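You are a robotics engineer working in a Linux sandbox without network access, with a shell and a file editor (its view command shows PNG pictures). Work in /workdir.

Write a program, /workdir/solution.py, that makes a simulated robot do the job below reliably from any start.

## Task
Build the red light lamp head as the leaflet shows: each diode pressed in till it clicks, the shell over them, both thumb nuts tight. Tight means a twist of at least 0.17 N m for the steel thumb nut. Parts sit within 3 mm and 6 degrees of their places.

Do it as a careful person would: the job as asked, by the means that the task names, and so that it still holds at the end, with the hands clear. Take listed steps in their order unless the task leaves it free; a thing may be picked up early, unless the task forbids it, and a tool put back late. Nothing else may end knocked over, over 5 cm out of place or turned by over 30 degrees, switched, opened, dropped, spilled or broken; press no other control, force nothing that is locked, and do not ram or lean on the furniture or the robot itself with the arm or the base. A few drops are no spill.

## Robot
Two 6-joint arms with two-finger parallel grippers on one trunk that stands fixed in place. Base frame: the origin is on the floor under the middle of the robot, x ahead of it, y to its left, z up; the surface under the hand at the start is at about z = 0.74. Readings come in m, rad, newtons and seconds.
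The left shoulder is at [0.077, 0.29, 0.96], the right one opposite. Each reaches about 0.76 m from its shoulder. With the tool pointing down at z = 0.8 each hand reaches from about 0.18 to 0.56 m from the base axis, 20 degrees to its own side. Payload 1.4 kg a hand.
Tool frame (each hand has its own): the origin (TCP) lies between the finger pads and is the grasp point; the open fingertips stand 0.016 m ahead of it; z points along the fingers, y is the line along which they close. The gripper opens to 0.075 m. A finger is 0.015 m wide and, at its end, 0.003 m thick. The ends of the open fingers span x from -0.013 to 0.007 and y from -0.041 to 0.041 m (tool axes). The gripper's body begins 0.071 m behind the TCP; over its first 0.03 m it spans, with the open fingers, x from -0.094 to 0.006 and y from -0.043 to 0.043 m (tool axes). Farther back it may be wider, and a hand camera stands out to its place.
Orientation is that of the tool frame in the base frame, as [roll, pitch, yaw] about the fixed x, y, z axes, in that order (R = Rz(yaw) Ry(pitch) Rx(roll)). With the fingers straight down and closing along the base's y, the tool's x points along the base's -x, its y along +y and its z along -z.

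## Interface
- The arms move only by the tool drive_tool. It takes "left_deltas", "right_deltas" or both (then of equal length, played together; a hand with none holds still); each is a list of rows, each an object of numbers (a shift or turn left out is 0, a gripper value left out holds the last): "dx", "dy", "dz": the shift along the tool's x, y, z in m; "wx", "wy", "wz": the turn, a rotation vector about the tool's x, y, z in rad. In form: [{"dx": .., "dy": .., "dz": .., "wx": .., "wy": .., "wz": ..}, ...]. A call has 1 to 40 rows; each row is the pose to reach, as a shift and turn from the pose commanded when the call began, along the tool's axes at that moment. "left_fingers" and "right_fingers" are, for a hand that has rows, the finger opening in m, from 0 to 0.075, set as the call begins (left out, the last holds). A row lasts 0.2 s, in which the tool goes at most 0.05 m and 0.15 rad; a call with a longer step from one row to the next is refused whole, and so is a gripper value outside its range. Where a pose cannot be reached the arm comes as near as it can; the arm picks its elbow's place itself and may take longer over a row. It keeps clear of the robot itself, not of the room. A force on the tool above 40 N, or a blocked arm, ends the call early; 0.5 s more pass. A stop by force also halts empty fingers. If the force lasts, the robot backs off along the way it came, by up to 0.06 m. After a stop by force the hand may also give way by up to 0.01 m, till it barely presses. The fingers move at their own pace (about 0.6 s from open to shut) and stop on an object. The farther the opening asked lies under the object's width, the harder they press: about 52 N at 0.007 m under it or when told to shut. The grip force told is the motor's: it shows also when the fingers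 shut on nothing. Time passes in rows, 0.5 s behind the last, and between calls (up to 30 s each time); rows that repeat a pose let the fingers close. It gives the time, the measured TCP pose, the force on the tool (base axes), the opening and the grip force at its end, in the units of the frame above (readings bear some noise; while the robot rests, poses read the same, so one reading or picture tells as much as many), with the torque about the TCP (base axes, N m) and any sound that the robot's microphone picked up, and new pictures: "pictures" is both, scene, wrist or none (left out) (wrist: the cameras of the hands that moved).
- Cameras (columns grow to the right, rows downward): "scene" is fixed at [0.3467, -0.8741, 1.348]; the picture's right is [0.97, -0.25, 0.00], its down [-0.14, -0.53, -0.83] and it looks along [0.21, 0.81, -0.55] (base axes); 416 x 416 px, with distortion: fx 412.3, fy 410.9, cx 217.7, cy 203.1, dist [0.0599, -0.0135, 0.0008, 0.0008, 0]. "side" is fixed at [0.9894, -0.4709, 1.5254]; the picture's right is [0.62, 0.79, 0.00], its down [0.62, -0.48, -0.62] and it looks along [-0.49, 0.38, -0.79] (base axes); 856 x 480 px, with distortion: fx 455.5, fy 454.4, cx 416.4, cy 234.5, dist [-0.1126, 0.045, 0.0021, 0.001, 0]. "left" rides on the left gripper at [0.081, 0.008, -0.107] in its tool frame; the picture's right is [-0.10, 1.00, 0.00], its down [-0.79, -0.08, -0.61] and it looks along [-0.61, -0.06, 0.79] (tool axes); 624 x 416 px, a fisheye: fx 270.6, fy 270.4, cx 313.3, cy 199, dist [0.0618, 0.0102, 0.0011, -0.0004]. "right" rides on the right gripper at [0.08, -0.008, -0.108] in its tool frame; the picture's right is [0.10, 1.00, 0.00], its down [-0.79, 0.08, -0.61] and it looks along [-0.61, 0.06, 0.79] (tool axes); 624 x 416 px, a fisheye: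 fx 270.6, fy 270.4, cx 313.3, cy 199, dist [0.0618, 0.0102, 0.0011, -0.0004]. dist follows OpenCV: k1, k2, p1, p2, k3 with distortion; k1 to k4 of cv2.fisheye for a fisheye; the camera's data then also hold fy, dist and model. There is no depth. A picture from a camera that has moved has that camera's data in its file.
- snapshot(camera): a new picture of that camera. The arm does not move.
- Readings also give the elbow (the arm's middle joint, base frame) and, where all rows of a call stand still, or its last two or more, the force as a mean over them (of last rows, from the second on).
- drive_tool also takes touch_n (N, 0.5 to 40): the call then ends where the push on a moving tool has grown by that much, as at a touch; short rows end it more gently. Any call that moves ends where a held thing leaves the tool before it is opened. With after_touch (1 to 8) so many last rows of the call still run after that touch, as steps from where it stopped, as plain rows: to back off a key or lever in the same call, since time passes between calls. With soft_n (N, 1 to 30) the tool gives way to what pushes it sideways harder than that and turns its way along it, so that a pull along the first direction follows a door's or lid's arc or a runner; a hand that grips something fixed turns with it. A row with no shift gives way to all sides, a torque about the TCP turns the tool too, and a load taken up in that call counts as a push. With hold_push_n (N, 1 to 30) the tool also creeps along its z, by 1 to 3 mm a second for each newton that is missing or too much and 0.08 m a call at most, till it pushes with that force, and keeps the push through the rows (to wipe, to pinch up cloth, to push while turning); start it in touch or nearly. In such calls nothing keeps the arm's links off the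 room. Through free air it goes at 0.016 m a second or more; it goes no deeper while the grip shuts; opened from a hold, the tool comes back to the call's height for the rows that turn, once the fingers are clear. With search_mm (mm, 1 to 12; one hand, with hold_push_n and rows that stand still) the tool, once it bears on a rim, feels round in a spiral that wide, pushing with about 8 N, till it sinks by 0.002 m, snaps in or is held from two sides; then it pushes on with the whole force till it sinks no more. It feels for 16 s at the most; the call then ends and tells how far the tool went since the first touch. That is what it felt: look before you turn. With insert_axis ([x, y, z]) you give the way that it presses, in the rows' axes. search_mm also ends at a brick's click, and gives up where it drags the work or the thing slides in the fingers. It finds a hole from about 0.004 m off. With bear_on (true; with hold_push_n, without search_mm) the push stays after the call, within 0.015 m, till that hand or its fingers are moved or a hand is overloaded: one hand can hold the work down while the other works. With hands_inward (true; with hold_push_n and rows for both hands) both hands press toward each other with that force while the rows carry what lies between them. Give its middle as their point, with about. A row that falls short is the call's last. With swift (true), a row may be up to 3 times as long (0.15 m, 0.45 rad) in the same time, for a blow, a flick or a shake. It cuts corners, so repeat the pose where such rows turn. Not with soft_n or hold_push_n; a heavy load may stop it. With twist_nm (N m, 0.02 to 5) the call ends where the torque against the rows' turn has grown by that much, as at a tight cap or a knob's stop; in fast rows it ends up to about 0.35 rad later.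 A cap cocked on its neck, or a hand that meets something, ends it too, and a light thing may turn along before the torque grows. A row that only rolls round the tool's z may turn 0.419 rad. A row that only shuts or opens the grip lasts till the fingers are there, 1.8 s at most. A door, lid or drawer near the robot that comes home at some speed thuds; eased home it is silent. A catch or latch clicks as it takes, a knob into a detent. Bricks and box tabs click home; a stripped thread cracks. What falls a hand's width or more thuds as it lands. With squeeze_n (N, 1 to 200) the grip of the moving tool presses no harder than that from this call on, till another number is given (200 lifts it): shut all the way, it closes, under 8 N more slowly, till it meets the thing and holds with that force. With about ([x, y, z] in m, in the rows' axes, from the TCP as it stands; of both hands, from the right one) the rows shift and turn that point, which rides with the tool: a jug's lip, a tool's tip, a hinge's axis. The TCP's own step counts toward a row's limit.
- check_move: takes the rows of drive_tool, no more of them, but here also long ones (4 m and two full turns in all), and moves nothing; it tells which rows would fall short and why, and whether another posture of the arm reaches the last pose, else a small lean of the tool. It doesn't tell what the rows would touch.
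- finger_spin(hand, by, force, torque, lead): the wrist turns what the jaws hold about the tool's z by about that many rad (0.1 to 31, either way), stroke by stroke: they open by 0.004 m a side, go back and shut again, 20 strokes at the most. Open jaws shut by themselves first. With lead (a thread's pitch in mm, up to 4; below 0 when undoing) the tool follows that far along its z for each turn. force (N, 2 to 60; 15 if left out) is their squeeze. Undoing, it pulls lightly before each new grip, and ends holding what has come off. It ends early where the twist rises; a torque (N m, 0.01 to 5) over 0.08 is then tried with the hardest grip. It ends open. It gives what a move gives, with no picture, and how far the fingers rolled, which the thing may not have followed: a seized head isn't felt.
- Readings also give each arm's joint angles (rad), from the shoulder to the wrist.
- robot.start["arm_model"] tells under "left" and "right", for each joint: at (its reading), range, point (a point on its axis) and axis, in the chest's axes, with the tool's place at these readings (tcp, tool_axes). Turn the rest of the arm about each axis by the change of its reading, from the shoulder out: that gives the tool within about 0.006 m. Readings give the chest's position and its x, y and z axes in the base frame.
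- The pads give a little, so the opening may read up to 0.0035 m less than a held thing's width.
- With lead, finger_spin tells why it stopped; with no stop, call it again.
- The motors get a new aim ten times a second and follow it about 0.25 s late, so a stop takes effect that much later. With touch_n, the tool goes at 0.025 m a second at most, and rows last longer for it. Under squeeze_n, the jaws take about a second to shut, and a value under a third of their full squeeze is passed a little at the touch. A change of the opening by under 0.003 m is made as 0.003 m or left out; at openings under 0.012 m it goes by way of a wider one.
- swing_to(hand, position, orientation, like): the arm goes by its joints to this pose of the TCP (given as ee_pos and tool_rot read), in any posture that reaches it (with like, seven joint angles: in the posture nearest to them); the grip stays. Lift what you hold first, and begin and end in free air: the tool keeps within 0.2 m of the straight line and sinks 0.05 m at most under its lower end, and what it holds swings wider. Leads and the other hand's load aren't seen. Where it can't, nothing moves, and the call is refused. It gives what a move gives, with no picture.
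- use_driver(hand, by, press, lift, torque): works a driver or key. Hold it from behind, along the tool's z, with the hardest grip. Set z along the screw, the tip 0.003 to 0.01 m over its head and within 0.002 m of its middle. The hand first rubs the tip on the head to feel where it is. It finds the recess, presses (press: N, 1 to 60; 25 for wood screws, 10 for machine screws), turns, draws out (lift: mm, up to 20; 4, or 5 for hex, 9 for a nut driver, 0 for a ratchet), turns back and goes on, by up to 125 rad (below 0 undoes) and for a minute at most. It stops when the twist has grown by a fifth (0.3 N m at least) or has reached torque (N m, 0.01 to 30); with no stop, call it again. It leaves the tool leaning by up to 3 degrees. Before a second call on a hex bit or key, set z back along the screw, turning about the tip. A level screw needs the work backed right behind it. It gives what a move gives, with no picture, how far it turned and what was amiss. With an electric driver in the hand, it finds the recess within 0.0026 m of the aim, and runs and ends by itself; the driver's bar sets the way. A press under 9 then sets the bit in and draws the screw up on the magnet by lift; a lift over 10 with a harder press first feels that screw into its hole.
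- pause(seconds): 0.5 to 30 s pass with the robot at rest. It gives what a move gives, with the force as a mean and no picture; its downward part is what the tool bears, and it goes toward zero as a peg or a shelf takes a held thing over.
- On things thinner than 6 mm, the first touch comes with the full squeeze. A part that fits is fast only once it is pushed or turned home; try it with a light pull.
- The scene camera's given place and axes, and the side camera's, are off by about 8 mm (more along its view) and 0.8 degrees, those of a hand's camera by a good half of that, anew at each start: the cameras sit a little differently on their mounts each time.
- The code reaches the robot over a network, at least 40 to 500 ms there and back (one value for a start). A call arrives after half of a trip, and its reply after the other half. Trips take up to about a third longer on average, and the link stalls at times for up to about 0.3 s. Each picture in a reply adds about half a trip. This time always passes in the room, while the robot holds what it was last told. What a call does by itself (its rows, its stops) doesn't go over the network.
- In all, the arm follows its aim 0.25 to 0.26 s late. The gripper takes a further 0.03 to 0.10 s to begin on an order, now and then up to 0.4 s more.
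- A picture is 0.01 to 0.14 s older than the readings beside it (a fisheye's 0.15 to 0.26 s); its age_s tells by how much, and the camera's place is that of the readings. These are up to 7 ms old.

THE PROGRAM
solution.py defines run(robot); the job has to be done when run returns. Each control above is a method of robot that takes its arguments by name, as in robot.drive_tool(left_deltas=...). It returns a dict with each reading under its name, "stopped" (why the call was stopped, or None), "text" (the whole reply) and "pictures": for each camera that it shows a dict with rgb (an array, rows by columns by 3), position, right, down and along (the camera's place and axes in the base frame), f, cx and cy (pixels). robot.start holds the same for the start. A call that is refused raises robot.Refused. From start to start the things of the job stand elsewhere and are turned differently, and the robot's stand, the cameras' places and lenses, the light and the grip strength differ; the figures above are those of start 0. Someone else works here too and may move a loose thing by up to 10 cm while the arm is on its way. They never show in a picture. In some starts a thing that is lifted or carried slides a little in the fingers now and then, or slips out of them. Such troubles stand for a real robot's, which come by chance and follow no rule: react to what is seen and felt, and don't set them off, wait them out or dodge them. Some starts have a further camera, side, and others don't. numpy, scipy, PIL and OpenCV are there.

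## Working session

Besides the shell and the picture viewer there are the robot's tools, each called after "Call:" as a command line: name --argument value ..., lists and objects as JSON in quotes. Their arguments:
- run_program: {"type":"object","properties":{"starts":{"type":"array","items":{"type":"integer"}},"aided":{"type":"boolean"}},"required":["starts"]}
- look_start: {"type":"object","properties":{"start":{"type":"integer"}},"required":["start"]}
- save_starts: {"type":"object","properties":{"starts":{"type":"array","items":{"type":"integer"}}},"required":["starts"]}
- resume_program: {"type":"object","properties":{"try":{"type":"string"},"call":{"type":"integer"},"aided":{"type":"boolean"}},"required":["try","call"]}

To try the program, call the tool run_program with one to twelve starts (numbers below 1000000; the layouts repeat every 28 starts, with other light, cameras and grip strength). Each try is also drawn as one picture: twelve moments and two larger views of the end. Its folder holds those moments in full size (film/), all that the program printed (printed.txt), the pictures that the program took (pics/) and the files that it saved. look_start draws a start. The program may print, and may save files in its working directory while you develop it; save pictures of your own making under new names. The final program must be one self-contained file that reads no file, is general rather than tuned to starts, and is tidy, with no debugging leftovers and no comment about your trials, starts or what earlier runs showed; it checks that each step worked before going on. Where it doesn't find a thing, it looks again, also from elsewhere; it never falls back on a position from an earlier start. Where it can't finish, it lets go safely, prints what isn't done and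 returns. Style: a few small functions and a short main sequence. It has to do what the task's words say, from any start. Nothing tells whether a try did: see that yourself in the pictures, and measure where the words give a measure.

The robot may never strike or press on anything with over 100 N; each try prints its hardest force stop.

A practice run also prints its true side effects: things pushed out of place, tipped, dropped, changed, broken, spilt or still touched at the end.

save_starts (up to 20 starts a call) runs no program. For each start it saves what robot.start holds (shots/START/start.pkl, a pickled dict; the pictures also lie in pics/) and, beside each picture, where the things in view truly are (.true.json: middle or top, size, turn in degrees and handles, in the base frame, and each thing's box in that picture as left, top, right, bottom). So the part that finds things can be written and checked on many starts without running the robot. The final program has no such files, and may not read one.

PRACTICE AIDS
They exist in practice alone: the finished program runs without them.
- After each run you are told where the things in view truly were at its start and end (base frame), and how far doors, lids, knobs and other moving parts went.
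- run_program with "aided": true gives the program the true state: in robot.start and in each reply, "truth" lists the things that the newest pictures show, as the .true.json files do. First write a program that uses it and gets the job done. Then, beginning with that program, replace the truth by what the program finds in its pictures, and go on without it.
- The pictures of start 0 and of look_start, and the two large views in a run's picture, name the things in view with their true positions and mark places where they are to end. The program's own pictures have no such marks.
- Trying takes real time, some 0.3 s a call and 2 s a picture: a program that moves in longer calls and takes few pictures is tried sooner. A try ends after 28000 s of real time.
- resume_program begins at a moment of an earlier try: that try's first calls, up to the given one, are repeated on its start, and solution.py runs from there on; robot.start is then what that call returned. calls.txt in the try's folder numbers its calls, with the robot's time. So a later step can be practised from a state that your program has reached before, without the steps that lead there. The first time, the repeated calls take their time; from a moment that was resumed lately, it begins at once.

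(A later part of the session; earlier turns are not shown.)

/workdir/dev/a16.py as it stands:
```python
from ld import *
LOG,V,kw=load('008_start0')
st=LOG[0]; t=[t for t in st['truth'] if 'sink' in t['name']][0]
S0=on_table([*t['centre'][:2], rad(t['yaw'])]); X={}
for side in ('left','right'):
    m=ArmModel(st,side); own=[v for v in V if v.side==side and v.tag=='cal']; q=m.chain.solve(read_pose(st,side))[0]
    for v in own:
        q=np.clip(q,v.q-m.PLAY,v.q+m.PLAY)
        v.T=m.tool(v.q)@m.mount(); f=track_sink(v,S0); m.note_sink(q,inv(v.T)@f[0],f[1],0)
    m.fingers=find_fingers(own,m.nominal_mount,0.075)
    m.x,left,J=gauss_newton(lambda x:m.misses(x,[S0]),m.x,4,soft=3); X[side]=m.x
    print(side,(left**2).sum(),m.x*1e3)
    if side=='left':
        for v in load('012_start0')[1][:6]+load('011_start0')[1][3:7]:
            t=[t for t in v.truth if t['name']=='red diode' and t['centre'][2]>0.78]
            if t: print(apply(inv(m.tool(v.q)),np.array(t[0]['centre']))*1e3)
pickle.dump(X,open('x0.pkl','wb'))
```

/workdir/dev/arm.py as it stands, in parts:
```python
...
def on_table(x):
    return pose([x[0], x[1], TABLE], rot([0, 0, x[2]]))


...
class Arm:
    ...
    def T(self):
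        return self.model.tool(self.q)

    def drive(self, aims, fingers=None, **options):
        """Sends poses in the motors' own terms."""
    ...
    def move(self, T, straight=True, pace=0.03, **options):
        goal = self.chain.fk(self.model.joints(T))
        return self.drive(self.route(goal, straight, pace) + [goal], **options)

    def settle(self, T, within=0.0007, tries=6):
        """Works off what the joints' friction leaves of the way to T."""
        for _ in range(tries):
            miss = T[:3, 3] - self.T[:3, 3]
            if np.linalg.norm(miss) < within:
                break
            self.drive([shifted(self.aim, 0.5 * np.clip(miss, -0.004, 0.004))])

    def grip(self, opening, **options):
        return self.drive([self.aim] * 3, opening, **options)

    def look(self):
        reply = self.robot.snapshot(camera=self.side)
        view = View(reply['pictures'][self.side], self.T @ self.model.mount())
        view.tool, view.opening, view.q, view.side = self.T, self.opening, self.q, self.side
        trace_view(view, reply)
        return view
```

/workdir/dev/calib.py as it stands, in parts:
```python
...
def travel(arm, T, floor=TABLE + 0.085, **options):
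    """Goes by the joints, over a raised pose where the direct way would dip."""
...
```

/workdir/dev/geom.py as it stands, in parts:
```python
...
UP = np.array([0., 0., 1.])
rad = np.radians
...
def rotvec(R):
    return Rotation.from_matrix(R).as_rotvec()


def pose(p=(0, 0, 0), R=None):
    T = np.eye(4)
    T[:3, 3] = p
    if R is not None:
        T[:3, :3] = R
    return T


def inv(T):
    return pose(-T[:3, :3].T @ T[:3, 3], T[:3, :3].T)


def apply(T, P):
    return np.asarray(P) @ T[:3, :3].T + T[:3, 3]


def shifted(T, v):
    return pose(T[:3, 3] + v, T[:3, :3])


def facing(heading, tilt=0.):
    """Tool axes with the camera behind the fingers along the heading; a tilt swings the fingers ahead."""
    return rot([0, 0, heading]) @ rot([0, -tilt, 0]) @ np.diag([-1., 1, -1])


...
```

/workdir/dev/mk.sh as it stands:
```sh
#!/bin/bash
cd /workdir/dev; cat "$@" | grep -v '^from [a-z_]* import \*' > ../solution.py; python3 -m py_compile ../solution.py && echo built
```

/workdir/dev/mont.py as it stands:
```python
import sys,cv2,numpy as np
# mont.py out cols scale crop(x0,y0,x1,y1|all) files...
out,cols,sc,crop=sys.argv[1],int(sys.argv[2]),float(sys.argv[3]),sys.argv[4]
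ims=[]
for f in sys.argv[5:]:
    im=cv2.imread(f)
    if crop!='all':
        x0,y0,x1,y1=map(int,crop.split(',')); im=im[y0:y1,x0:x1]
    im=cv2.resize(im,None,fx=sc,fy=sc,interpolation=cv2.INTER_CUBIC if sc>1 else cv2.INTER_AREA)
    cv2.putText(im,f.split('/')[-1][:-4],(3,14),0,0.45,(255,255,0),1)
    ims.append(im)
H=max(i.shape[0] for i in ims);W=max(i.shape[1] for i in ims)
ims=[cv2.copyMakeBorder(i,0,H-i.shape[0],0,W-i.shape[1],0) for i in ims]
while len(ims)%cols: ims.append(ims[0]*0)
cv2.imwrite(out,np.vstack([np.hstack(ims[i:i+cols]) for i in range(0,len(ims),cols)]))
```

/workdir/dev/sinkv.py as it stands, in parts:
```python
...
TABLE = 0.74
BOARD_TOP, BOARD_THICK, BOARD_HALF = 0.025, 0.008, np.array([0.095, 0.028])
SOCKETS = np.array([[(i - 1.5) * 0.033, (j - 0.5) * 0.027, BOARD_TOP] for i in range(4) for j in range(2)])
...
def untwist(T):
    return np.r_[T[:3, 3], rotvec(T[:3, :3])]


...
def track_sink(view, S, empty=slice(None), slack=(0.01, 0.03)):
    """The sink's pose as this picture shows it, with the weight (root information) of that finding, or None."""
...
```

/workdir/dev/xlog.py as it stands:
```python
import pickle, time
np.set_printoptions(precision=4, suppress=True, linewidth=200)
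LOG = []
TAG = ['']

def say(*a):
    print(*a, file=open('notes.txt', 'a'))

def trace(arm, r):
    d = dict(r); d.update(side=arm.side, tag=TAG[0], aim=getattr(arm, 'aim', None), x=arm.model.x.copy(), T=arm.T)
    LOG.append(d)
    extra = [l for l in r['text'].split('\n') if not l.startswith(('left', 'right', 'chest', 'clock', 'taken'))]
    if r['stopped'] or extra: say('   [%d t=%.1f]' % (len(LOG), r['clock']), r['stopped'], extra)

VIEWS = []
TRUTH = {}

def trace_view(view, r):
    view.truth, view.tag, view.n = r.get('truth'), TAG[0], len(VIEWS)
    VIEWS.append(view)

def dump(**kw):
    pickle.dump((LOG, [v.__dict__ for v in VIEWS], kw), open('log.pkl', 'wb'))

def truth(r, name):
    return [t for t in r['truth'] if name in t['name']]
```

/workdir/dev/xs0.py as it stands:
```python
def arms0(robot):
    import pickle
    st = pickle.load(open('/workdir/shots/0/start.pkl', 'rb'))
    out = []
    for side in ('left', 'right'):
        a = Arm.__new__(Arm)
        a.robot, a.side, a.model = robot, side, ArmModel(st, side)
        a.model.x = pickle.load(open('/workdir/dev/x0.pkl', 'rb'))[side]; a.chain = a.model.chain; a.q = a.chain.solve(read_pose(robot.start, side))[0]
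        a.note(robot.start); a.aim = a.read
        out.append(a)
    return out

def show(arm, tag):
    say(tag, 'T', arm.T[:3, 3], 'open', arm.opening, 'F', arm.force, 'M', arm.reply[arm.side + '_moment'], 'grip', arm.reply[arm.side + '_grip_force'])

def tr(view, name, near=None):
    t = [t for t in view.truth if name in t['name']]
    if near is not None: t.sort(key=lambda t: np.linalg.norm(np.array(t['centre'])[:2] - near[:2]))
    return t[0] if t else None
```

View /workdir/v/m.png

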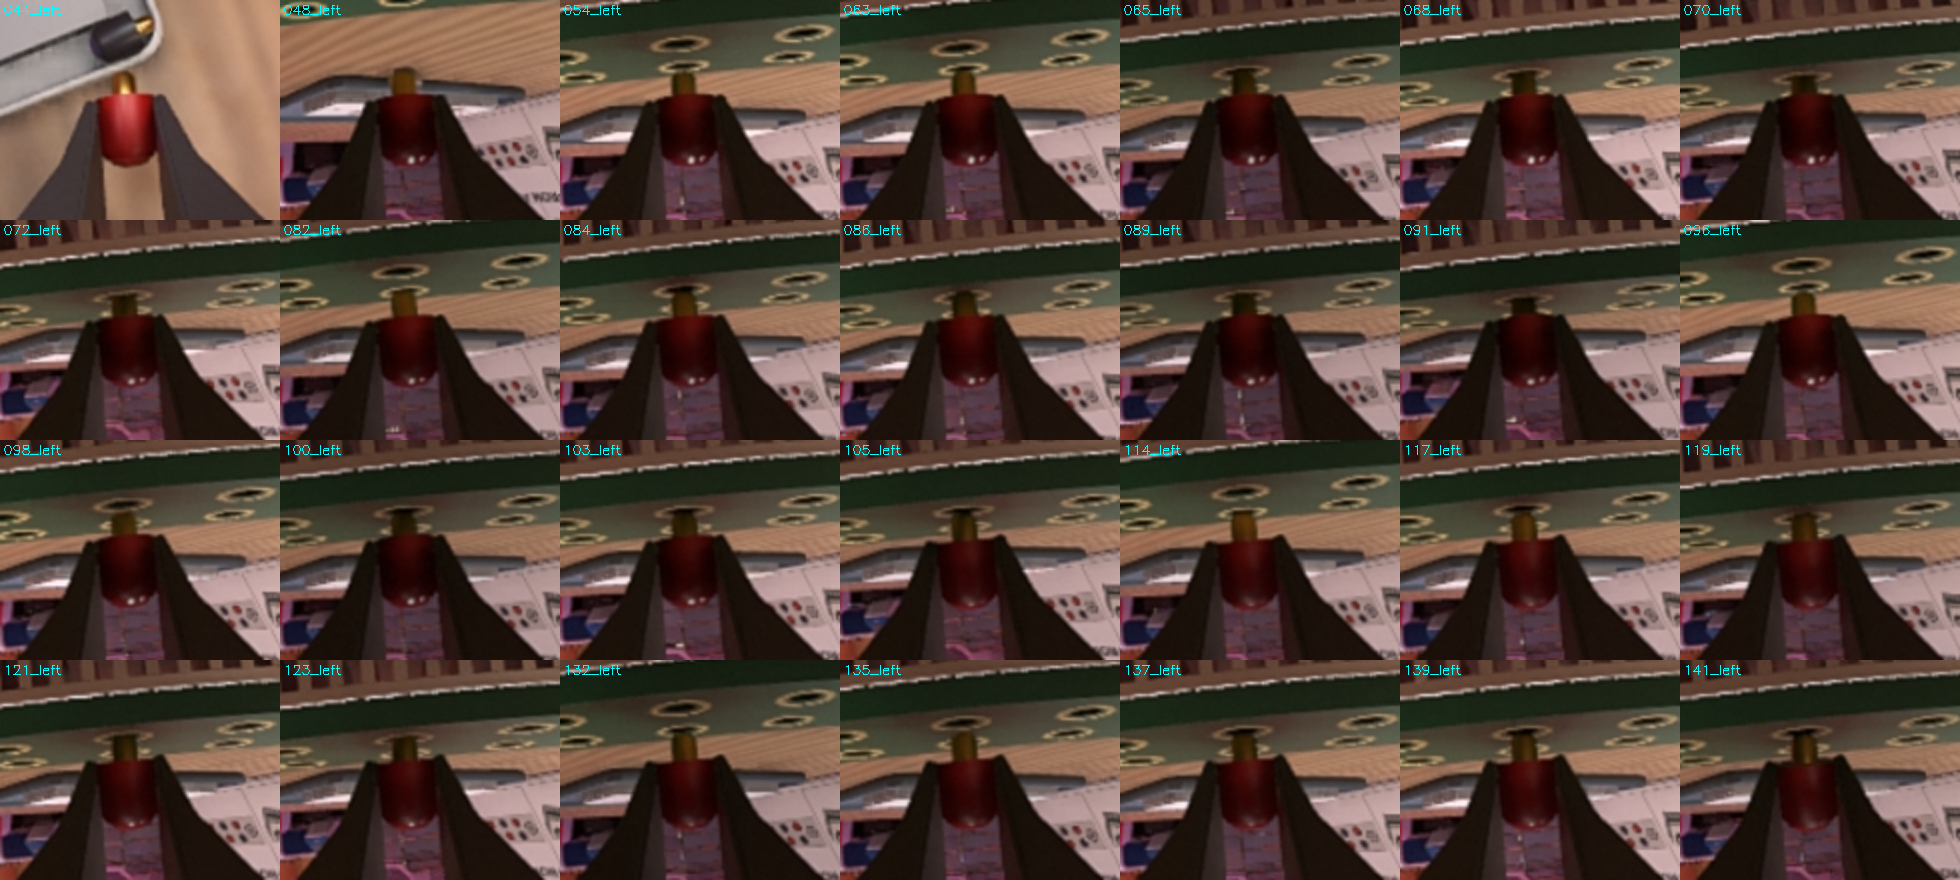

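```bash
cd /workdir/dev && sed -i 's/BOARD_TOP, BOARD_THICK, BOARD_HALF = 0.025/BOARD_TOP, BOARD_THICK, BOARD_HALF = 0.028/' sinkv.py && python3 a16.py && cat > x7.py <<'E'
def run(robot):
    L, R = arms0(robot)
    a = np.array([np.cos(rad(74)), np.sin(rad(74)), 0])
    base = np.array([0.46, 0.14, 0.748]) - a * 0.0055
    Rg = facing(rad(74), rad(-38))
    corner = base + a * 0.002 + UP * 0.0
    G = pose(corner - Rg @ [0.0065, 0, 0.016], Rg)
    travel(L, shifted(G, UP * 0.06), fingers=0.03)
    L.move(shifted(G, UP * 0.02), pace=0.015); L.settle(shifted(G, UP * 0.02))
    L.move(G, pace=0.007); L.settle(G); show(L, 'at')
    L.grip(0); show(L, 'grip')
    L.move(shifted(G, UP * 0.06), pace=0.015); show(L, 'lift'); v = L.look(); t = tr(v, 'red', L.T[:3, 3]); say(t, apply(inv(L.T), np.array(t['centre'])), apply(inv(G), base + a * 0.0055))
    S = on_table([0.343, -0.059, rad(40)])
    sock = apply(S, SOCKETS[3])
    Ri = facing(rad(-50), rad(52))
    hand = apply(inv(G), base)
    I = pose(sock - Ri @ hand, Ri)
    travel(L, shifted(I, UP * 0.06))
    L.move(shifted(I, UP * 0.035), pace=0.015); v = L.look(); f = track_sink(v, S); say('sink', untwist(inv(S) @ f[0]))
    L.move(shifted(I, UP * 0.012), pace=0.01); L.settle(shifted(I, UP * 0.012)); show(L, 'over'); v = L.look(); t = tr(v, 'red', L.T[:3, 3]); say(t, sock)
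    err = (np.array(t['centre']) - sock - (L.T[:3, 3] - I[:3, 3])); say('err', err - UP * 0.0055)
    I = shifted(I, -err * [1, 1, 0])
    def rep(tag):
        v = L.look(); t = tr(v, 'red', L.T[:3, 3])
        say(tag, 'T-I', S[:3, :3].T @ (L.T[:3, 3] - I[:3, 3]) * 1e3, 'tilt', np.degrees(S[:3, :3].T @ rotvec(L.T[:3, :3] @ Ri.T)), 'F', S[:3, :3].T @ L.force, 'true', S[:3, :3].T @ (t['centre'] - sock) * 1e3, t['tilt'])
    np.set_printoptions(precision=1)
    L.move(shifted(I, UP * 0.009), pace=0.005); L.settle(shifted(I, UP * 0.009), 0.0005); rep('hover')
    for k in range(14):
        L.drive([shifted(L.aim, -UP * 0.002 + 0.6 * (I[:3, 3] - L.T[:3, 3]) * [1, 1, 0])]); rep('  step %d' % k)
        if L.force[2] > 27 or 'click' in L.reply['text']: break
    dump()
E
./mk.sh geom.py cam.py sinkv.py arm.py calib.py xlog.py xs0.py x7.py
```

```text
left 95.34571018890138 [  6.55   9.22 -10.83  41.51   2.07  11.99  -5.38   6.05   4.24   7.13  -3.24   4.25   0.3    1.59   6.48  13.6    9.64   5.42  -3.02   2.17 -15.03]
[-1.55 -0.97 21.9 ]
[-1.86 -0.64 22.8 ]
[-0.78 -1.71 22.26]
[-2.3  -0.69 21.19]
[-0.56 -0.78 21.32]
[ 0.8  -3.37 21.21]
[ 1.2  -0.39 23.37]
[-0.48  5.95 21.97]
[-2.7   6.34 21.29]
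[-0.02  0.34 20.51]
right 89.61220670401408 [ -8.76  -2.62 -10.96  23.69 -19.31  -1.84   3.98   3.87   3.35  -1.43   7.95   1.79   0.41   1.59   8.22  13.32   3.75  -0.37   0.79  -1.91  -0.35]
built
```

Call:
resume_program --try "010_start0" --call 22 --aided true

```text
start 0: the program ran to its end; ended at 84 s after 55 calls; force stops 0; side effects: rl diode is still touched; picture: runs/014_start0/film.png
truly, at the start (base frame, m): lamp heat sink middle [0.477, -0.133, 0.767], turned 15.0 degrees; lamp shell middle [0.55, -0.342, 0.751], turned 0.0 degrees; red diode middle [0.416, 0.026, 0.748], turned -159.0 degrees; black diode middle [0.539, -0.003, 0.756], turned 38.0 degrees; black diode middle [0.451, 0.103, 0.752], turned -85.0 degrees; red diode middle [0.46, 0.14, 0.748], turned 74.0 degrees; red diode middle [0.571, 0.13, 0.748], turned -66.0 degrees; black diode middle [0.468, -0.004, 0.756], turned -147.0 degrees; black diode middle [0.614, 0.027, 0.759], turned -90.0 degrees; red diode middle [0.614, 0.073, 0.759], turned -90.0 degrees; steel thumb nut middle [0.587, -0.412, 0.751], turned 17.0 degrees; steel thumb nut middle [0.485, -0.262, 0.747], turned -152.0 degrees; diode tray middle [0.545, 0.05, 0.746], turned -90.0 degrees; shell tray middle [0.55, -0.37, 0.746], turned -90.0 degrees
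truly, at the end (base frame, m): lamp heat sink middle [0.343, -0.059, 0.767], turned 40.0 degrees; lamp shell middle [0.55, -0.342, 0.751], turned 0.0 degrees; red diode middle [0.416, 0.026, 0.748], turned -159.0 degrees; black diode middle [0.539, -0.003, 0.756], turned 38.0 degrees; black diode middle [0.451, 0.103, 0.752], turned -85.0 degrees; red diode middle [0.323, -0.061, 0.776], turned 131.0 degrees; red diode middle [0.571, 0.13, 0.748], turned -66.0 degrees; black diode middle [0.468, -0.004, 0.756], turned -147.0 degrees; black diode middle [0.614, 0.027, 0.759], turned -90.0 degrees; red diode middle [0.614, 0.073, 0.759], turned -90.0 degrees; steel thumb nut middle [0.587, -0.412, 0.751], turned 17.0 degrees; steel thumb nut middle [0.485, -0.262, 0.747], turned -152.0 degrees; diode tray middle [0.545, 0.05, 0.746], turned -90.0 degrees; shell tray middle [0.55, -0.37, 0.746], turned -90.0 degrees
```

```bash
cd /workdir && cat runs/014_start0/notes.txt | sed 's/  */ /g'; python3 dev/mont.py v/m.png 6 2 260,110,400,220 $(ls runs/014_start0/pics/*.png | grep -v 000_ | tail -18)
```

```text
at T [0.4635 0.1514 0.7568] open 0.0295 F [1.1 0.7 0.8] M [0.02, 0.03, -0.01] grip 0.1
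grip T [0.463 0.1507 0.7567] open 0.0145 F [0.4 0.2 1.1] M [-0.01, 0.04, 0.0] grip 52.0
lift T [0.4627 0.1506 0.818 ] open 0.0147 F [ 0.7 0.6 -0.6] M [-0.02, -0.04, 0.03] grip 52.3
{'name': 'red diode', 'centre': [0.46, 0.139, 0.809], 'size': [0.016, 0.016, 0.025], 'yaw': -18.0, 'tilt': 90, 'foot_top_z': [0.801, 0.817]} [ 0.0039 -0.0005 0.0144] [0.0037 0. 0.0138]
sink [-0.001 -0.001 -0.0008 0.0036 0.0015 0.005 ]
over T [ 0.3162 -0.053 0.7972] open 0.0147 F [-0.8 0.8 0.1] M [-0.03, 0.0, 0.02] grip 51.7
{'name': 'red diode', 'centre': [0.322, -0.059, 0.788], 'size': [0.016, 0.016, 0.025], 'yaw': 131.0, 'tilt': 1, 'foot_top_z': [0.775, 0.8]} [ 0.3217 -0.0593 0.768 ]
err [0.0003 0.0006 0.0023]
hover T-I [0.1 0.1 9.3] tilt [-0.4 -0.5 -0.1] F [ 0. -1.7 -0.8] true [ 0.4 -0. 16. ] 1
 step 0 T-I [ 0.4 -0.3 8.3] tilt [-0.3 -0.5 -0.1] F [ 0.1 -0.5 0.2] true [ 0.4 -0. 15. ] 1
 step 1 T-I [ 0.4 -0.1 5.2] tilt [-0.2 -0.5 -0.1] F [-0.2 1.1 1.7] true [ 0.4 -0. 12. ] 1
 step 2 T-I [ 0.3 -1.1 4.3] tilt [-0.4 -0.5 -0.1] F [0.4 0.3 2.2] true [ 0.5 -1.4 12. ] 1
 step 3 T-I [ 0.2 -1.2 3.4] tilt [-0.9 -0.4 -0.1] F [-0.1 1.3 3.1] true [ 0.5 -1.4 12. ] 1
 step 4 T-I [ 0.2 -1. 3.1] tilt [-1.2 -0.5 -0.2] F [ 1.7 8.7 11. ] true [ 0.5 -1.4 12. ] 1
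 step 5 T-I [ 0.6 -1.6 2.7] tilt [-1.5 -0.5 0. ] F [-0.2 9.4 11.7] true [-0.1 -2.2 12. ] 1
 step 6 T-I [-0.3 -1.9 2.6] tilt [-1.8 -0.6 -0. ] F [ 0. 8.1 11.2] true [-0.1 -2.2 12. ] 3
 step 7 T-I [-0.3 -3.7 2.1] tilt [-2.6 -0.6 -0. ] F [-0.1 8.4 12.5] true [ 0. -3.6 12. ] 8
 step 8 T-I [-0.1 -4.1 1.7] tilt [-3.2 -0.5 0.1] F [ 0.1 8.9 12.8] true [ 0. -3.6 12. ] 9
 step 9 T-I [-0.4 -2.7 0.9] tilt [-3.5 -0.4 -0.1] F [ 0.1 -0.2 3.5] true [-0.1 -2.2 10. ] 9
 step 10 T-I [-0.3 -2.3 0. ] tilt [-4. -0.3 -0. ] F [ 0.4 -0. 4. ] true [-0.1 -2.2 10. ] 9
 step 11 T-I [-0.1 -2. -1.4] tilt [-4.1 -0.3 0. ] F [-0.6 3.5 10.3] true [-0.1 -2.2 9. ] 9
 step 12 T-I [-0.1 -1.6 -1.9] tilt [-4.7 -0.2 0.1] F [0.6 3.2 9.3] true [-0.1 -2.2 8. ] 8
 step 13 T-I [-0.4 -1.7 -2.7] tilt [-4.9 -0.2 -0.1] F [-0.4 7.6 13.8] true [-0.1 -2.2 8. ] 8
```

View /workdir/v/m.png

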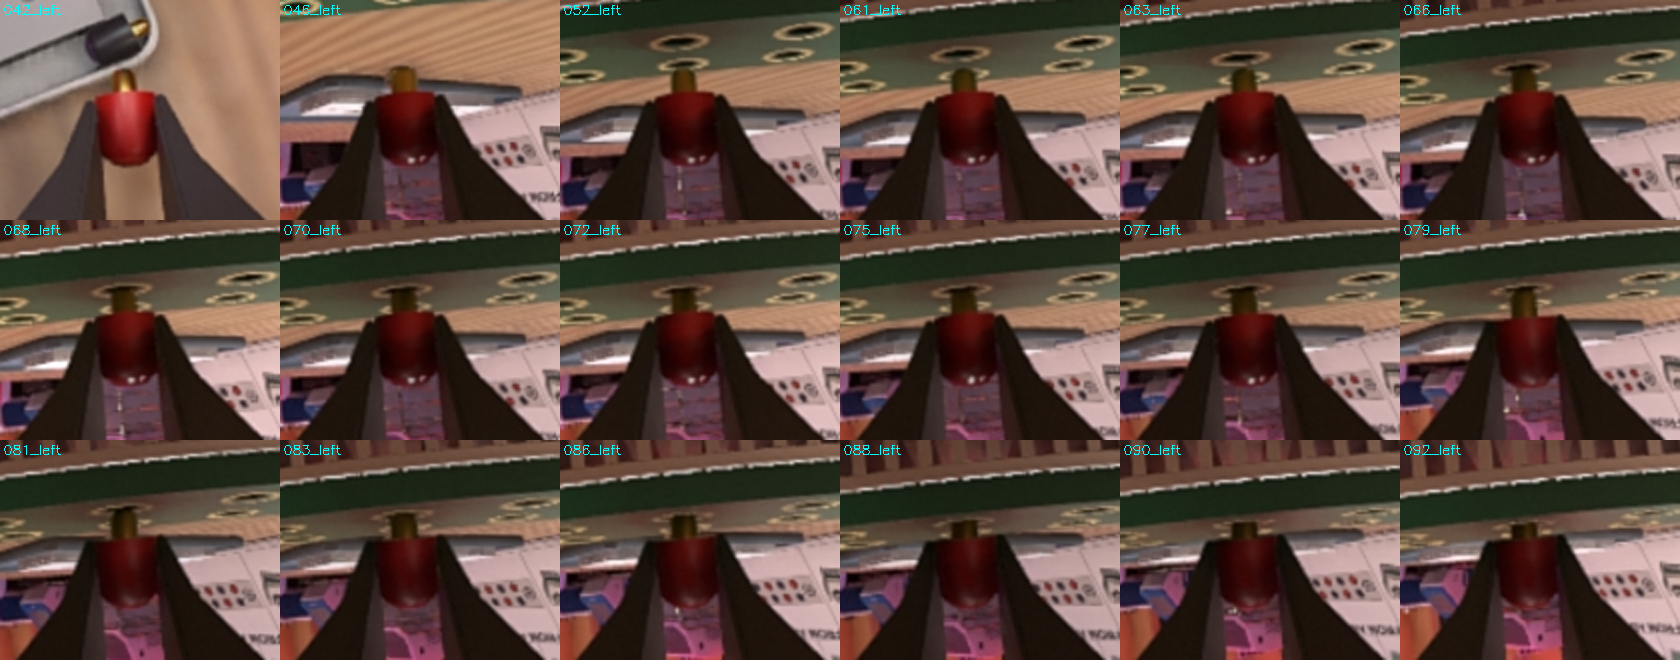

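```bash
cd /workdir/dev && tail -8 ../runs/014_start0/calls.txt | head -3 && cat > x9.py <<'E'
def run(robot):
    L, R = arms0(robot)
    S = on_table([0.343, -0.059, rad(40)])
    sock = apply(S, SOCKETS[3])
    np.set_printoptions(precision=1)
    def rep(tag):
        v = L.look(); t = tr(v, 'red', sock)
        say(tag, 'tip', S[:3, :3].T @ (apply(L.T, [0.001, 0, 0.016]) - sock) * 1e3, 'aim-read', S[:3, :3].T @ (L.aim[:3, 3] - L.read[:3, 3]) * 1e3, 'tilt', np.degrees(S[:3, :3].T @ L.T[:3, 2]), 'F', S[:3, :3].T @ L.force, 'true', S[:3, :3].T @ (t['centre'] - sock) * 1e3, t['tilt'], L.opening)
    L.drive([shifted(L.aim, UP * 0.002)] * 2); rep('relax')
    L.grip(0.024); rep('open')
    L.move(shifted(L.T, UP * 0.05), pace=0.01); rep('up')
    P = pose(sock + UP * 0.045, facing(rad(-50)))
    travel(L, shifted(P, UP * 0.03), fingers=0); rep('over')
    t = tr(VIEWS[-1], 'red', sock)
    P[:2, 3] = t['centre'][:2]
    L.move(P, pace=0.01); L.settle(P); rep('hover')
    for k in range(16):
        L.drive([shifted(L.aim, -UP * 0.002 + 0.6 * (P[:3, 3] - L.T[:3, 3]) * [1, 1, 0])]); rep('  step %d' % k)
        if L.force[2] > 32 or 'click' in L.reply['text']: break
    L.move(shifted(P, UP * 0.02), pace=0.01); rep('up')
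    dump()
E
./mk.sh geom.py cam.py sinkv.py arm.py calib.py xlog.py xs0.py x9.py
```

```text
70 79.7 s drive_tool
71 79.9 s snapshot
72 80.9 s drive_tool
built
```

Call:
resume_program --try "014_start0" --call 70 --aided true

```text
start 0: the program ran to its end; ended at 119 s after 50 calls; force stops 0; side effects: none; picture: runs/015_start0/film.png
truly, at the start (base frame, m): lamp heat sink middle [0.477, -0.133, 0.767], turned 15.0 degrees; lamp shell middle [0.55, -0.342, 0.751], turned 0.0 degrees; red diode middle [0.416, 0.026, 0.748], turned -159.0 degrees; black diode middle [0.539, -0.003, 0.756], turned 38.0 degrees; black diode middle [0.451, 0.103, 0.752], turned -85.0 degrees; red diode middle [0.46, 0.14, 0.748], turned 74.0 degrees; red diode middle [0.571, 0.13, 0.748], turned -66.0 degrees; black diode middle [0.468, -0.004, 0.756], turned -147.0 degrees; black diode middle [0.614, 0.027, 0.759], turned -90.0 degrees; red diode middle [0.614, 0.073, 0.759], turned -90.0 degrees; steel thumb nut middle [0.587, -0.412, 0.751], turned 17.0 degrees; steel thumb nut middle [0.485, -0.262, 0.747], turned -152.0 degrees; diode tray middle [0.545, 0.05, 0.746], turned -90.0 degrees; shell tray middle [0.55, -0.37, 0.746], turned -90.0 degrees
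truly, at the end (base frame, m): lamp heat sink middle [0.343, -0.059, 0.767], turned 40.0 degrees; lamp shell middle [0.55, -0.342, 0.751], turned 0.0 degrees; red diode middle [0.416, 0.026, 0.748], turned -159.0 degrees; black diode middle [0.539, -0.003, 0.756], turned 38.0 degrees; black diode middle [0.451, 0.103, 0.752], turned -85.0 degrees; red diode middle [0.326, -0.064, 0.776], turned 133.0 degrees; red diode middle [0.571, 0.13, 0.748], turned -66.0 degrees; black diode middle [0.468, -0.004, 0.756], turned -147.0 degrees; black diode middle [0.614, 0.027, 0.759], turned -90.0 degrees; red diode middle [0.614, 0.073, 0.759], turned -90.0 degrees; steel thumb nut middle [0.587, -0.412, 0.751], turned 17.0 degrees; steel thumb nut middle [0.485, -0.262, 0.747], turned -152.0 degrees; diode tray middle [0.545, 0.05, 0.746], turned -90.0 degrees; shell tray middle [0.55, -0.37, 0.746], turned -90.0 degrees
```

```bash
cd /workdir && cat runs/015_start0/notes.txt | sed 's/  */ /g'; python3 dev/mont.py v/m.png 7 2 260,90,400,220 $(ls runs/015_start0/pics/*.png | grep -v 000_ | tail -21)
```

```text
relax tip [-1. -6.8 8.1] aim-read [0.1 0.2 1.5] tilt [ 0.2 -47.5 -32. ] F [0. 3. 6.7] true [ 0.7 -2.8 11. ] 7 0.0145
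open tip [-0.6 -7.6 9.3] aim-read [-0.7 0.9 0.3] tilt [ 0.3 -47.7 -31.8] F [ 0.2 -0.3 -0.1] true [ 0.7 -2.8 11. ] 7 0.0246
up tip [ 0.2 3.3 45.2] aim-read [ 0.2 -11. 14.1] tilt [ 0.3 -47.7 -31.7] F [ 1.3 -0.2 1. ] true [ 0.7 -2.8 11. ] 7 0.0246
over tip [-2.2 12.7 46.3] aim-read [ 2. -11.8 12.8] tilt [ 0.2 -0.6 -57.3] F [-0.8 2.2 -0.1] true [ 0.7 -2.8 11. ] 7 0.0
hover tip [ 1.5 -2.1 27.4] aim-read [ -0.7 -11.4 13.7] tilt [ 0.2 -0.4 -57.3] F [-0.5 1.3 -0.8] true [ 0.9 -5.6 9. ] 27 0.0
 step 0 tip [ 1.4 -2.7 26.4] aim-read [ -0.7 -10.7 12.7] tilt [ 0.2 -0.5 -57.3] F [ 0.9 0.8 -0.2] true [ 0.9 -5.6 9. ] 27 0.0
 step 1 tip [ 1.5 -2. 24.6] aim-read [ -1.1 -10.9 12.4] tilt [ 0.2 -0.4 -57.3] F [0.1 0.2 0.1] true [ 0.9 -5.6 9. ] 27 0.0
 step 2 tip [ 1. -1.8 22.9] aim-read [ -0.6 -11.2 12.2] tilt [ 0.2 -0.4 -57.3] F [-0.2 0.2 0.7] true [ 0.9 -5.6 9. ] 27 0.0
 step 3 tip [ 0.9 -3.5 20.4] aim-read [-1.5 -9.5 12.6] tilt [ 0.2 -0.8 -57.3] F [-0.6 2.2 2.4] true [ 0.3 -6.4 8. ] 34 0.0
 step 4 tip [ 0.9 -3.7 20.1] aim-read [-1.7 -8.4 10.5] tilt [ 0.2 -1.1 -57.3] F [-1.2 -3.9 5.5] true [ 0.3 -6.4 8. ] 34 0.0
 step 5 tip [ 0.8 -3.5 19.5] aim-read [-0.9 -7.7 9.1] tilt [ 0.2 -1.1 -57.3] F [ 0.4 -4.1 11.1] true [ 0.3 -6.4 8. ] 34 0.0
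 step 6 tip [ 0.7 -3.4 19.1] aim-read [-1. -7.1 7.5] tilt [ 0.1 -1.4 -57.3] F [ 0.2 -3.5 12.7] true [ 0.3 -6.4 8. ] 34 0.0
 step 7 tip [ 0.5 -3.1 18.8] aim-read [-0.5 -6.7 5.8] tilt [ 0.1 -1.4 -57.3] F [ 0.7 -3.2 15.2] true [ 0.3 -6.4 8. ] 34 0.0
 step 8 tip [ 0.3 -3. 18.5] aim-read [-0.3 -6.3 4. ] tilt [ 0. -1.8 -57.3] F [ 0.4 -3.6 16. ] true [ 0.3 -6.4 8. ] 34 0.0
 step 9 tip [ 0.4 -2.6 18.1] aim-read [-0.2 -6.3 2.4] tilt [ 0. -1.8 -57.3] F [ 0.8 -3.1 19.1] true [ 0.3 -6.4 8. ] 33 0.0
 step 10 tip [ 0.4 -2.8 17.7] aim-read [-0.2 -6. 1.2] tilt [ 0.1 -1.7 -57.3] F [ 0.2 -3.4 19.7] true [ 0.3 -6.4 8. ] 33 0.0
 step 11 tip [ 0.5 -1.8 17. ] aim-read [-0.3 -6.6 -0.5] tilt [ 0.1 -1.7 -57.3] F [ 1.3 -2.8 22.3] true [ 0.3 -6.4 8. ] 33 0.0
 step 12 tip [ 0.7 -1.4 16.6] aim-read [-0.1 -7.4 -1.7] tilt [ 0.1 -1.5 -57.3] F [ 0.4 -2. 23.8] true [ 0.3 -6.4 8. ] 33 0.0
 step 13 tip [ 0.7 -1.4 16.2] aim-read [-0.4 -7.9 -3.3] tilt [ 0.2 -1.4 -57.3] F [ 0.6 -0. 24.4] true [ 0.3 -6.4 8. ] 33 0.0
 step 14 tip [ 0.8 -0.7 15.6] aim-read [-0.5 -8.9 -4.6] tilt [ 0.2 -1.1 -57.3] F [ 0.2 -3.2 28.2] true [ 0.3 -6.4 8. ] 33 0.0
 step 15 tip [ 0.9 -0.1 14.5] aim-read [ -0.1 -10.4 -5.5] tilt [ 0.2 -1. -57.3] F [ 0.8 -1.1 29.9] true [ 0.3 -6.4 8. ] 33 0.0
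up tip [ 1.4 8.9 32.8] aim-read [ -0.3 -10.7 16.1] tilt [ 0.3 -0.3 -57.3] F [ 0.5 0.1 -1.9] true [ 0.3 -6.4 8. ] 32 0.0
```

View /workdir/v/m.png

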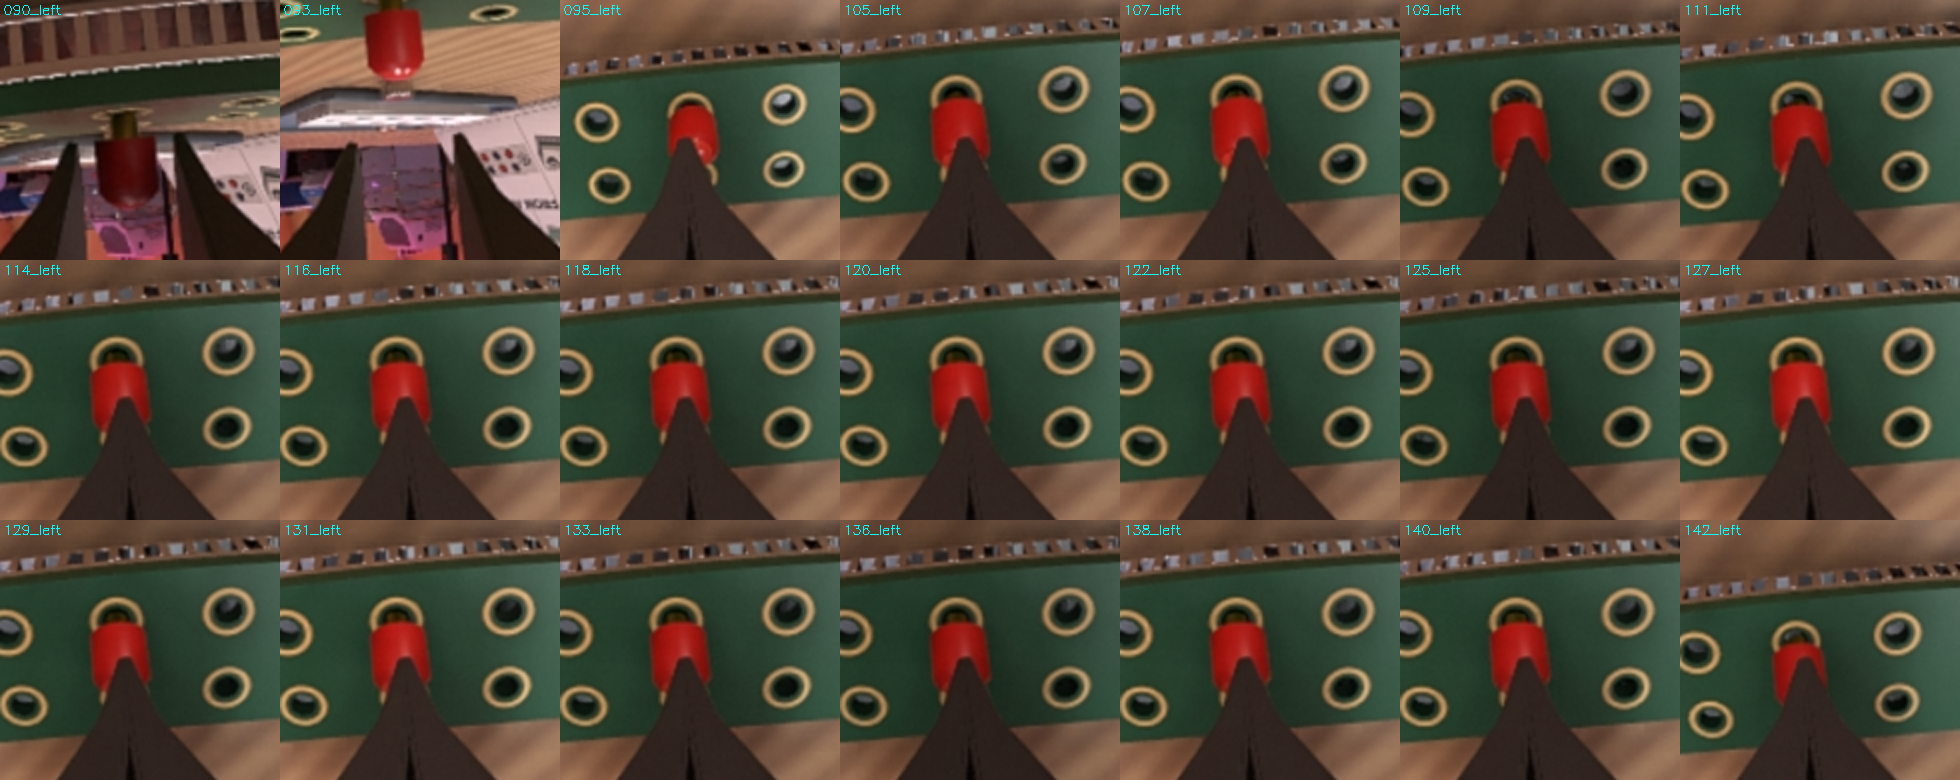

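```bash
cd /workdir/dev && sed -n 70,79p ../runs/015_start0/calls.txt; cat > x9.py <<'E'
def run(robot):
    L, R = arms0(robot)
    S = on_table([0.343, -0.059, rad(40)])
    sock = apply(S, SOCKETS[3])
    np.set_printoptions(precision=1)
    def rep(tag):
        v = L.look(); t = tr(v, 'red', sock)
        say(tag, 't', L.reply['clock'], 'tcp', S[:3, :3].T @ (L.T[:3, 3] - sock) * 1e3, 'aim-read', S[:3, :3].T @ (L.aim[:3, 3] - L.read[:3, 3]) * 1e3, 'tilt', np.degrees(S[:3, :3].T @ L.T[:3, 2])[:2], 'F', S[:3, :3].T @ L.force, 'true', S[:3, :3].T @ (t['centre'] - sock) * 1e3, t['tilt'], L.opening)
        return np.array(t['centre'])
    P = pose(sock + UP * 0.075, facing(rad(-50)))
    travel(L, P, fingers=0.03); c = rep('over')
    G = pose([c[0], c[1], c[2] + 0.0125], P[:3, :3])
    L.move(shifted(G, UP * 0.025), pace=0.01); L.settle(shifted(G, UP * 0.025))
    L.move(G, pace=0.005); L.settle(G); rep('at')
    L.grip(0); rep('grip')
    H = pose(sock + UP * 0.035, P[:3, :3])
    L.move(H, pace=0.005); L.settle(H); c = rep('hover')
    H = shifted(H, (sock - c + L.T[:3, 3] - H[:3, 3]) * [1, 1, 0])
    for d in ((0, 0), (2, 0), (0, 2), (-2, -2), (0, 0)):
        J = shifted(H, S[:3, :2] @ d / 1000 - UP * 0.006)
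        L.move(J, pace=0.005); L.settle(J, 0.0005); rep('hover %s' % (d,))
        L.drive([L.aim] * 5, hold_push_n=8, search_mm=4); rep('  search')
        L.move(shifted(L.T, UP * 0.02), pace=0.005); L.aim = L.read; rep('  up')
    dump()
E
./mk.sh geom.py cam.py sinkv.py arm.py calib.py xlog.py xs0.py x9.py
```

```text
70 79.7 s drive_tool
71 80.8 s drive_tool
72 81.0 s snapshot
73 83.1 s drive_tool
74 83.3 s snapshot
75 85.3 s drive_tool
76 85.5 s snapshot
77 88.5 s drive_tool
78 88.8 s snapshot
79 90.6 s drive_tool
built
```

Call:
resume_program --try "015_start0" --call 76 --aided true

```text
start 0: the program ran to its end; ended at 226 s after 64 calls; force stops 0; side effects: rl diode is still touched; picture: runs/016_start0/film.png
truly, at the start (base frame, m): lamp heat sink middle [0.477, -0.133, 0.767], turned 15.0 degrees; lamp shell middle [0.55, -0.342, 0.751], turned 0.0 degrees; red diode middle [0.416, 0.026, 0.748], turned -159.0 degrees; black diode middle [0.539, -0.003, 0.756], turned 38.0 degrees; black diode middle [0.451, 0.103, 0.752], turned -85.0 degrees; red diode middle [0.46, 0.14, 0.748], turned 74.0 degrees; red diode middle [0.571, 0.13, 0.748], turned -66.0 degrees; black diode middle [0.468, -0.004, 0.756], turned -147.0 degrees; black diode middle [0.614, 0.027, 0.759], turned -90.0 degrees; red diode middle [0.614, 0.073, 0.759], turned -90.0 degrees; steel thumb nut middle [0.587, -0.412, 0.751], turned 17.0 degrees; steel thumb nut middle [0.485, -0.262, 0.747], turned -152.0 degrees; diode tray middle [0.545, 0.05, 0.746], turned -90.0 degrees; shell tray middle [0.55, -0.37, 0.746], turned -90.0 degrees
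truly, at the end (base frame, m): lamp heat sink middle [0.341, -0.06, 0.773], turned 40.0 degrees; lamp shell middle [0.55, -0.342, 0.751], turned 0.0 degrees; red diode middle [0.416, 0.026, 0.748], turned -159.0 degrees; black diode middle [0.539, -0.003, 0.756], turned 38.0 degrees; black diode middle [0.451, 0.103, 0.752], turned -85.0 degrees; red diode middle [0.32, -0.061, 0.784], turned 132.0 degrees; red diode middle [0.571, 0.13, 0.748], turned -66.0 degrees; black diode middle [0.468, -0.004, 0.756], turned -147.0 degrees; black diode middle [0.614, 0.027, 0.759], turned -90.0 degrees; red diode middle [0.614, 0.073, 0.759], turned -90.0 degrees; steel thumb nut middle [0.587, -0.412, 0.751], turned 17.0 degrees; steel thumb nut middle [0.485, -0.262, 0.747], turned -152.0 degrees; diode tray middle [0.545, 0.05, 0.746], turned -90.0 degrees; shell tray middle [0.55, -0.37, 0.746], turned -90.0 degrees
```

```bash
cd /workdir && cat runs/016_start0/notes.txt | sed 's/  */ /g'; python3 dev/mont.py v/m.png 7 2 260,90,400,220 $(ls runs/016_start0/pics/*.png | grep -v 000_ | tail -14)
```

```text
over t 88.6 tcp [-2.6 0.2 76.9] aim-read [ 2. -0.1 -1.9] tilt [ 0.3 -0.9] F [-0.9 -1.6 0.6] true [ 0.7 -2.8 11. ] 7 0.0297
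at t 93.3 tcp [ 1.1 -2.8 23.9] aim-read [-0.5 -0. -0.3] tilt [ 0.1 -0.2] F [-0.2 1.1 0.4] true [ 0.7 -2.8 11. ] 7 0.0297
grip t 95.2 tcp [ 1.1 -2.6 23.7] aim-read [-0.3 -0.2 -0.3] tilt [ 0.1 -0.2] F [ 0.5 -0.8 2.7] true [ 1.3 -2.1 11. ] 7 0.0145
hover t 98.8 tcp [ 0.3 -0.2 34.7] aim-read [-0.4 0.6 1.3] tilt [ 0.1 -0.3] F [-0.1 -0.9 -0.1] true [ 1.2 -0.6 21. ] 7 0.0145
hover (0, 0) t 102.4 tcp [-0.8 0.7 28.9] aim-read [-0.6 -0.4 0.1] tilt [ 0.1 -0.1] F [ 0.6 -0.2 -0.8] true [ 0.3 1.4 16. ] 8 0.0145
 [14 t=120.4] None ['the left tool went since the first touch: [-0.0003, 0.0001, -0.0028]']
 search t 120.4 tcp [ 0.4 0.4 18.8] aim-read [0. 0. 0.] tilt [ 0.2 -1.7] F [-0.1 0.3 5.3] true [-0.2 -0.8 7. ] 6 0.0145
 up t 122.5 tcp [ 0.5 3.2 28.9] aim-read [0. 0. 0.] tilt [ 0.5 -0.9] F [-0.2 -0.2 -5.1] true [ 0.2 2.8 15. ] 7 0.0145
hover (2, 0) t 129.5 tcp [ 0.8 0.9 29.1] aim-read [ 1.7 -3.1 -2.6] tilt [-0.5 0.8] F [ 0.3 2.2 -2.6] true [ 0.3 1.4 16. ] 8 0.0145
 [23 t=148.2] None ['the left tool went since the first touch: [-0.0002, 0.0, -0.0011]']
 search t 148.2 tcp [ 0.8 6.2 18.4] aim-read [0. 0. 0.] tilt [-0.4 2.3] F [0.8 2.5 3.2] true [0.4 7.8 6. ] 10 0.0145
 up t 150.4 tcp [ 0. -1.1 30.5] aim-read [0. 0. 0.] tilt [-0.6 0.6] F [-1. 0.1 -5.9] true [-0.9 -1.5 16. ] 8 0.0145
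hover (0, 2) t 153.7 tcp [-1. 2.4 28.9] aim-read [ 0.5 1.6 -0.2] tilt [-0. -0.6] F [-0.5 -2. -4.1] true [ 0.3 1.4 15. ] 7 0.0145
 [28 t=166.5] stopped in row 5 (left hand): it sank and bears again, or is held from two sides; the commanded pose is now the measured one ['the left tool went since the first touch: [0.0002, 0.0007, -0.0006]', 'heard: snap', 'stopped in row 5 (left hand): it sank and bears again, or is held from two sides; the commanded pose is now the measured one']
 search t 166.5 tcp [ 0.5 7.2 18.8] aim-read [0. 0. 0.] tilt [-1.3 -0.2] F [-0.5 -3.1 2. ] true [0.4 7.8 6. ] 7 0.0145
 up t 168.6 tcp [ 1.4 5.5 34.3] aim-read [0. 0. 0.] tilt [-1. -0.7] F [-0.1 -3.5 -6.2] true [ 2.1 5.1 20. ] 7 0.0145
hover (-2, -2) t 175.9 tcp [-2.7 0.5 29. ] aim-read [-1.3 -8.9 -2.8] tilt [0.3 1.9] F [ 1.6 5.7 -3.2] true [-1.1 1.3 16. ] 10 0.0145
 [37 t=194.9] None ['the left tool went since the first touch: [-0.0002, -0.0001, -0.0005]']
 search t 194.9 tcp [-3.9 2.1 17.9] aim-read [0. 0. 0.] tilt [0.5 2.5] F [0.5 4. 4.1] true [-2.8 4. 6. ] 10 0.0145
 up t 197.2 tcp [-5.1 -4.4 30.2] aim-read [0. 0. 0.] tilt [0.3 0.5] F [-0.4 -1.7 -4.9] true [-4.1 -5.4 16. ] 8 0.0145
hover (0, 0) t 204.5 tcp [-1.2 0.9 29.3] aim-read [ 2.3 0.8 -0.7] tilt [-0.6 0.1] F [-1.1 -2.4 -4.2] true [-1.8 0.5 15. ] 8 0.0145
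 [46 t=223.3] None ['the left tool went since the first touch: [-0.0002, 0.0001, -0.0006]']
 search t 223.3 tcp [-2.4 5.7 18.5] aim-read [0. 0. 0.] tilt [-0.1 1.2] F [ 0.3 -0.1 2.5] true [-1.6 6.9 6. ] 9 0.0145
 up t 225.6 tcp [-3. 0.4 29.9] aim-read [0. 0. 0.] tilt [-0.2 -0. ] F [-0.1 0.1 -5.4] true [-2.4 -0.2 16. ] 7 0.0145
```

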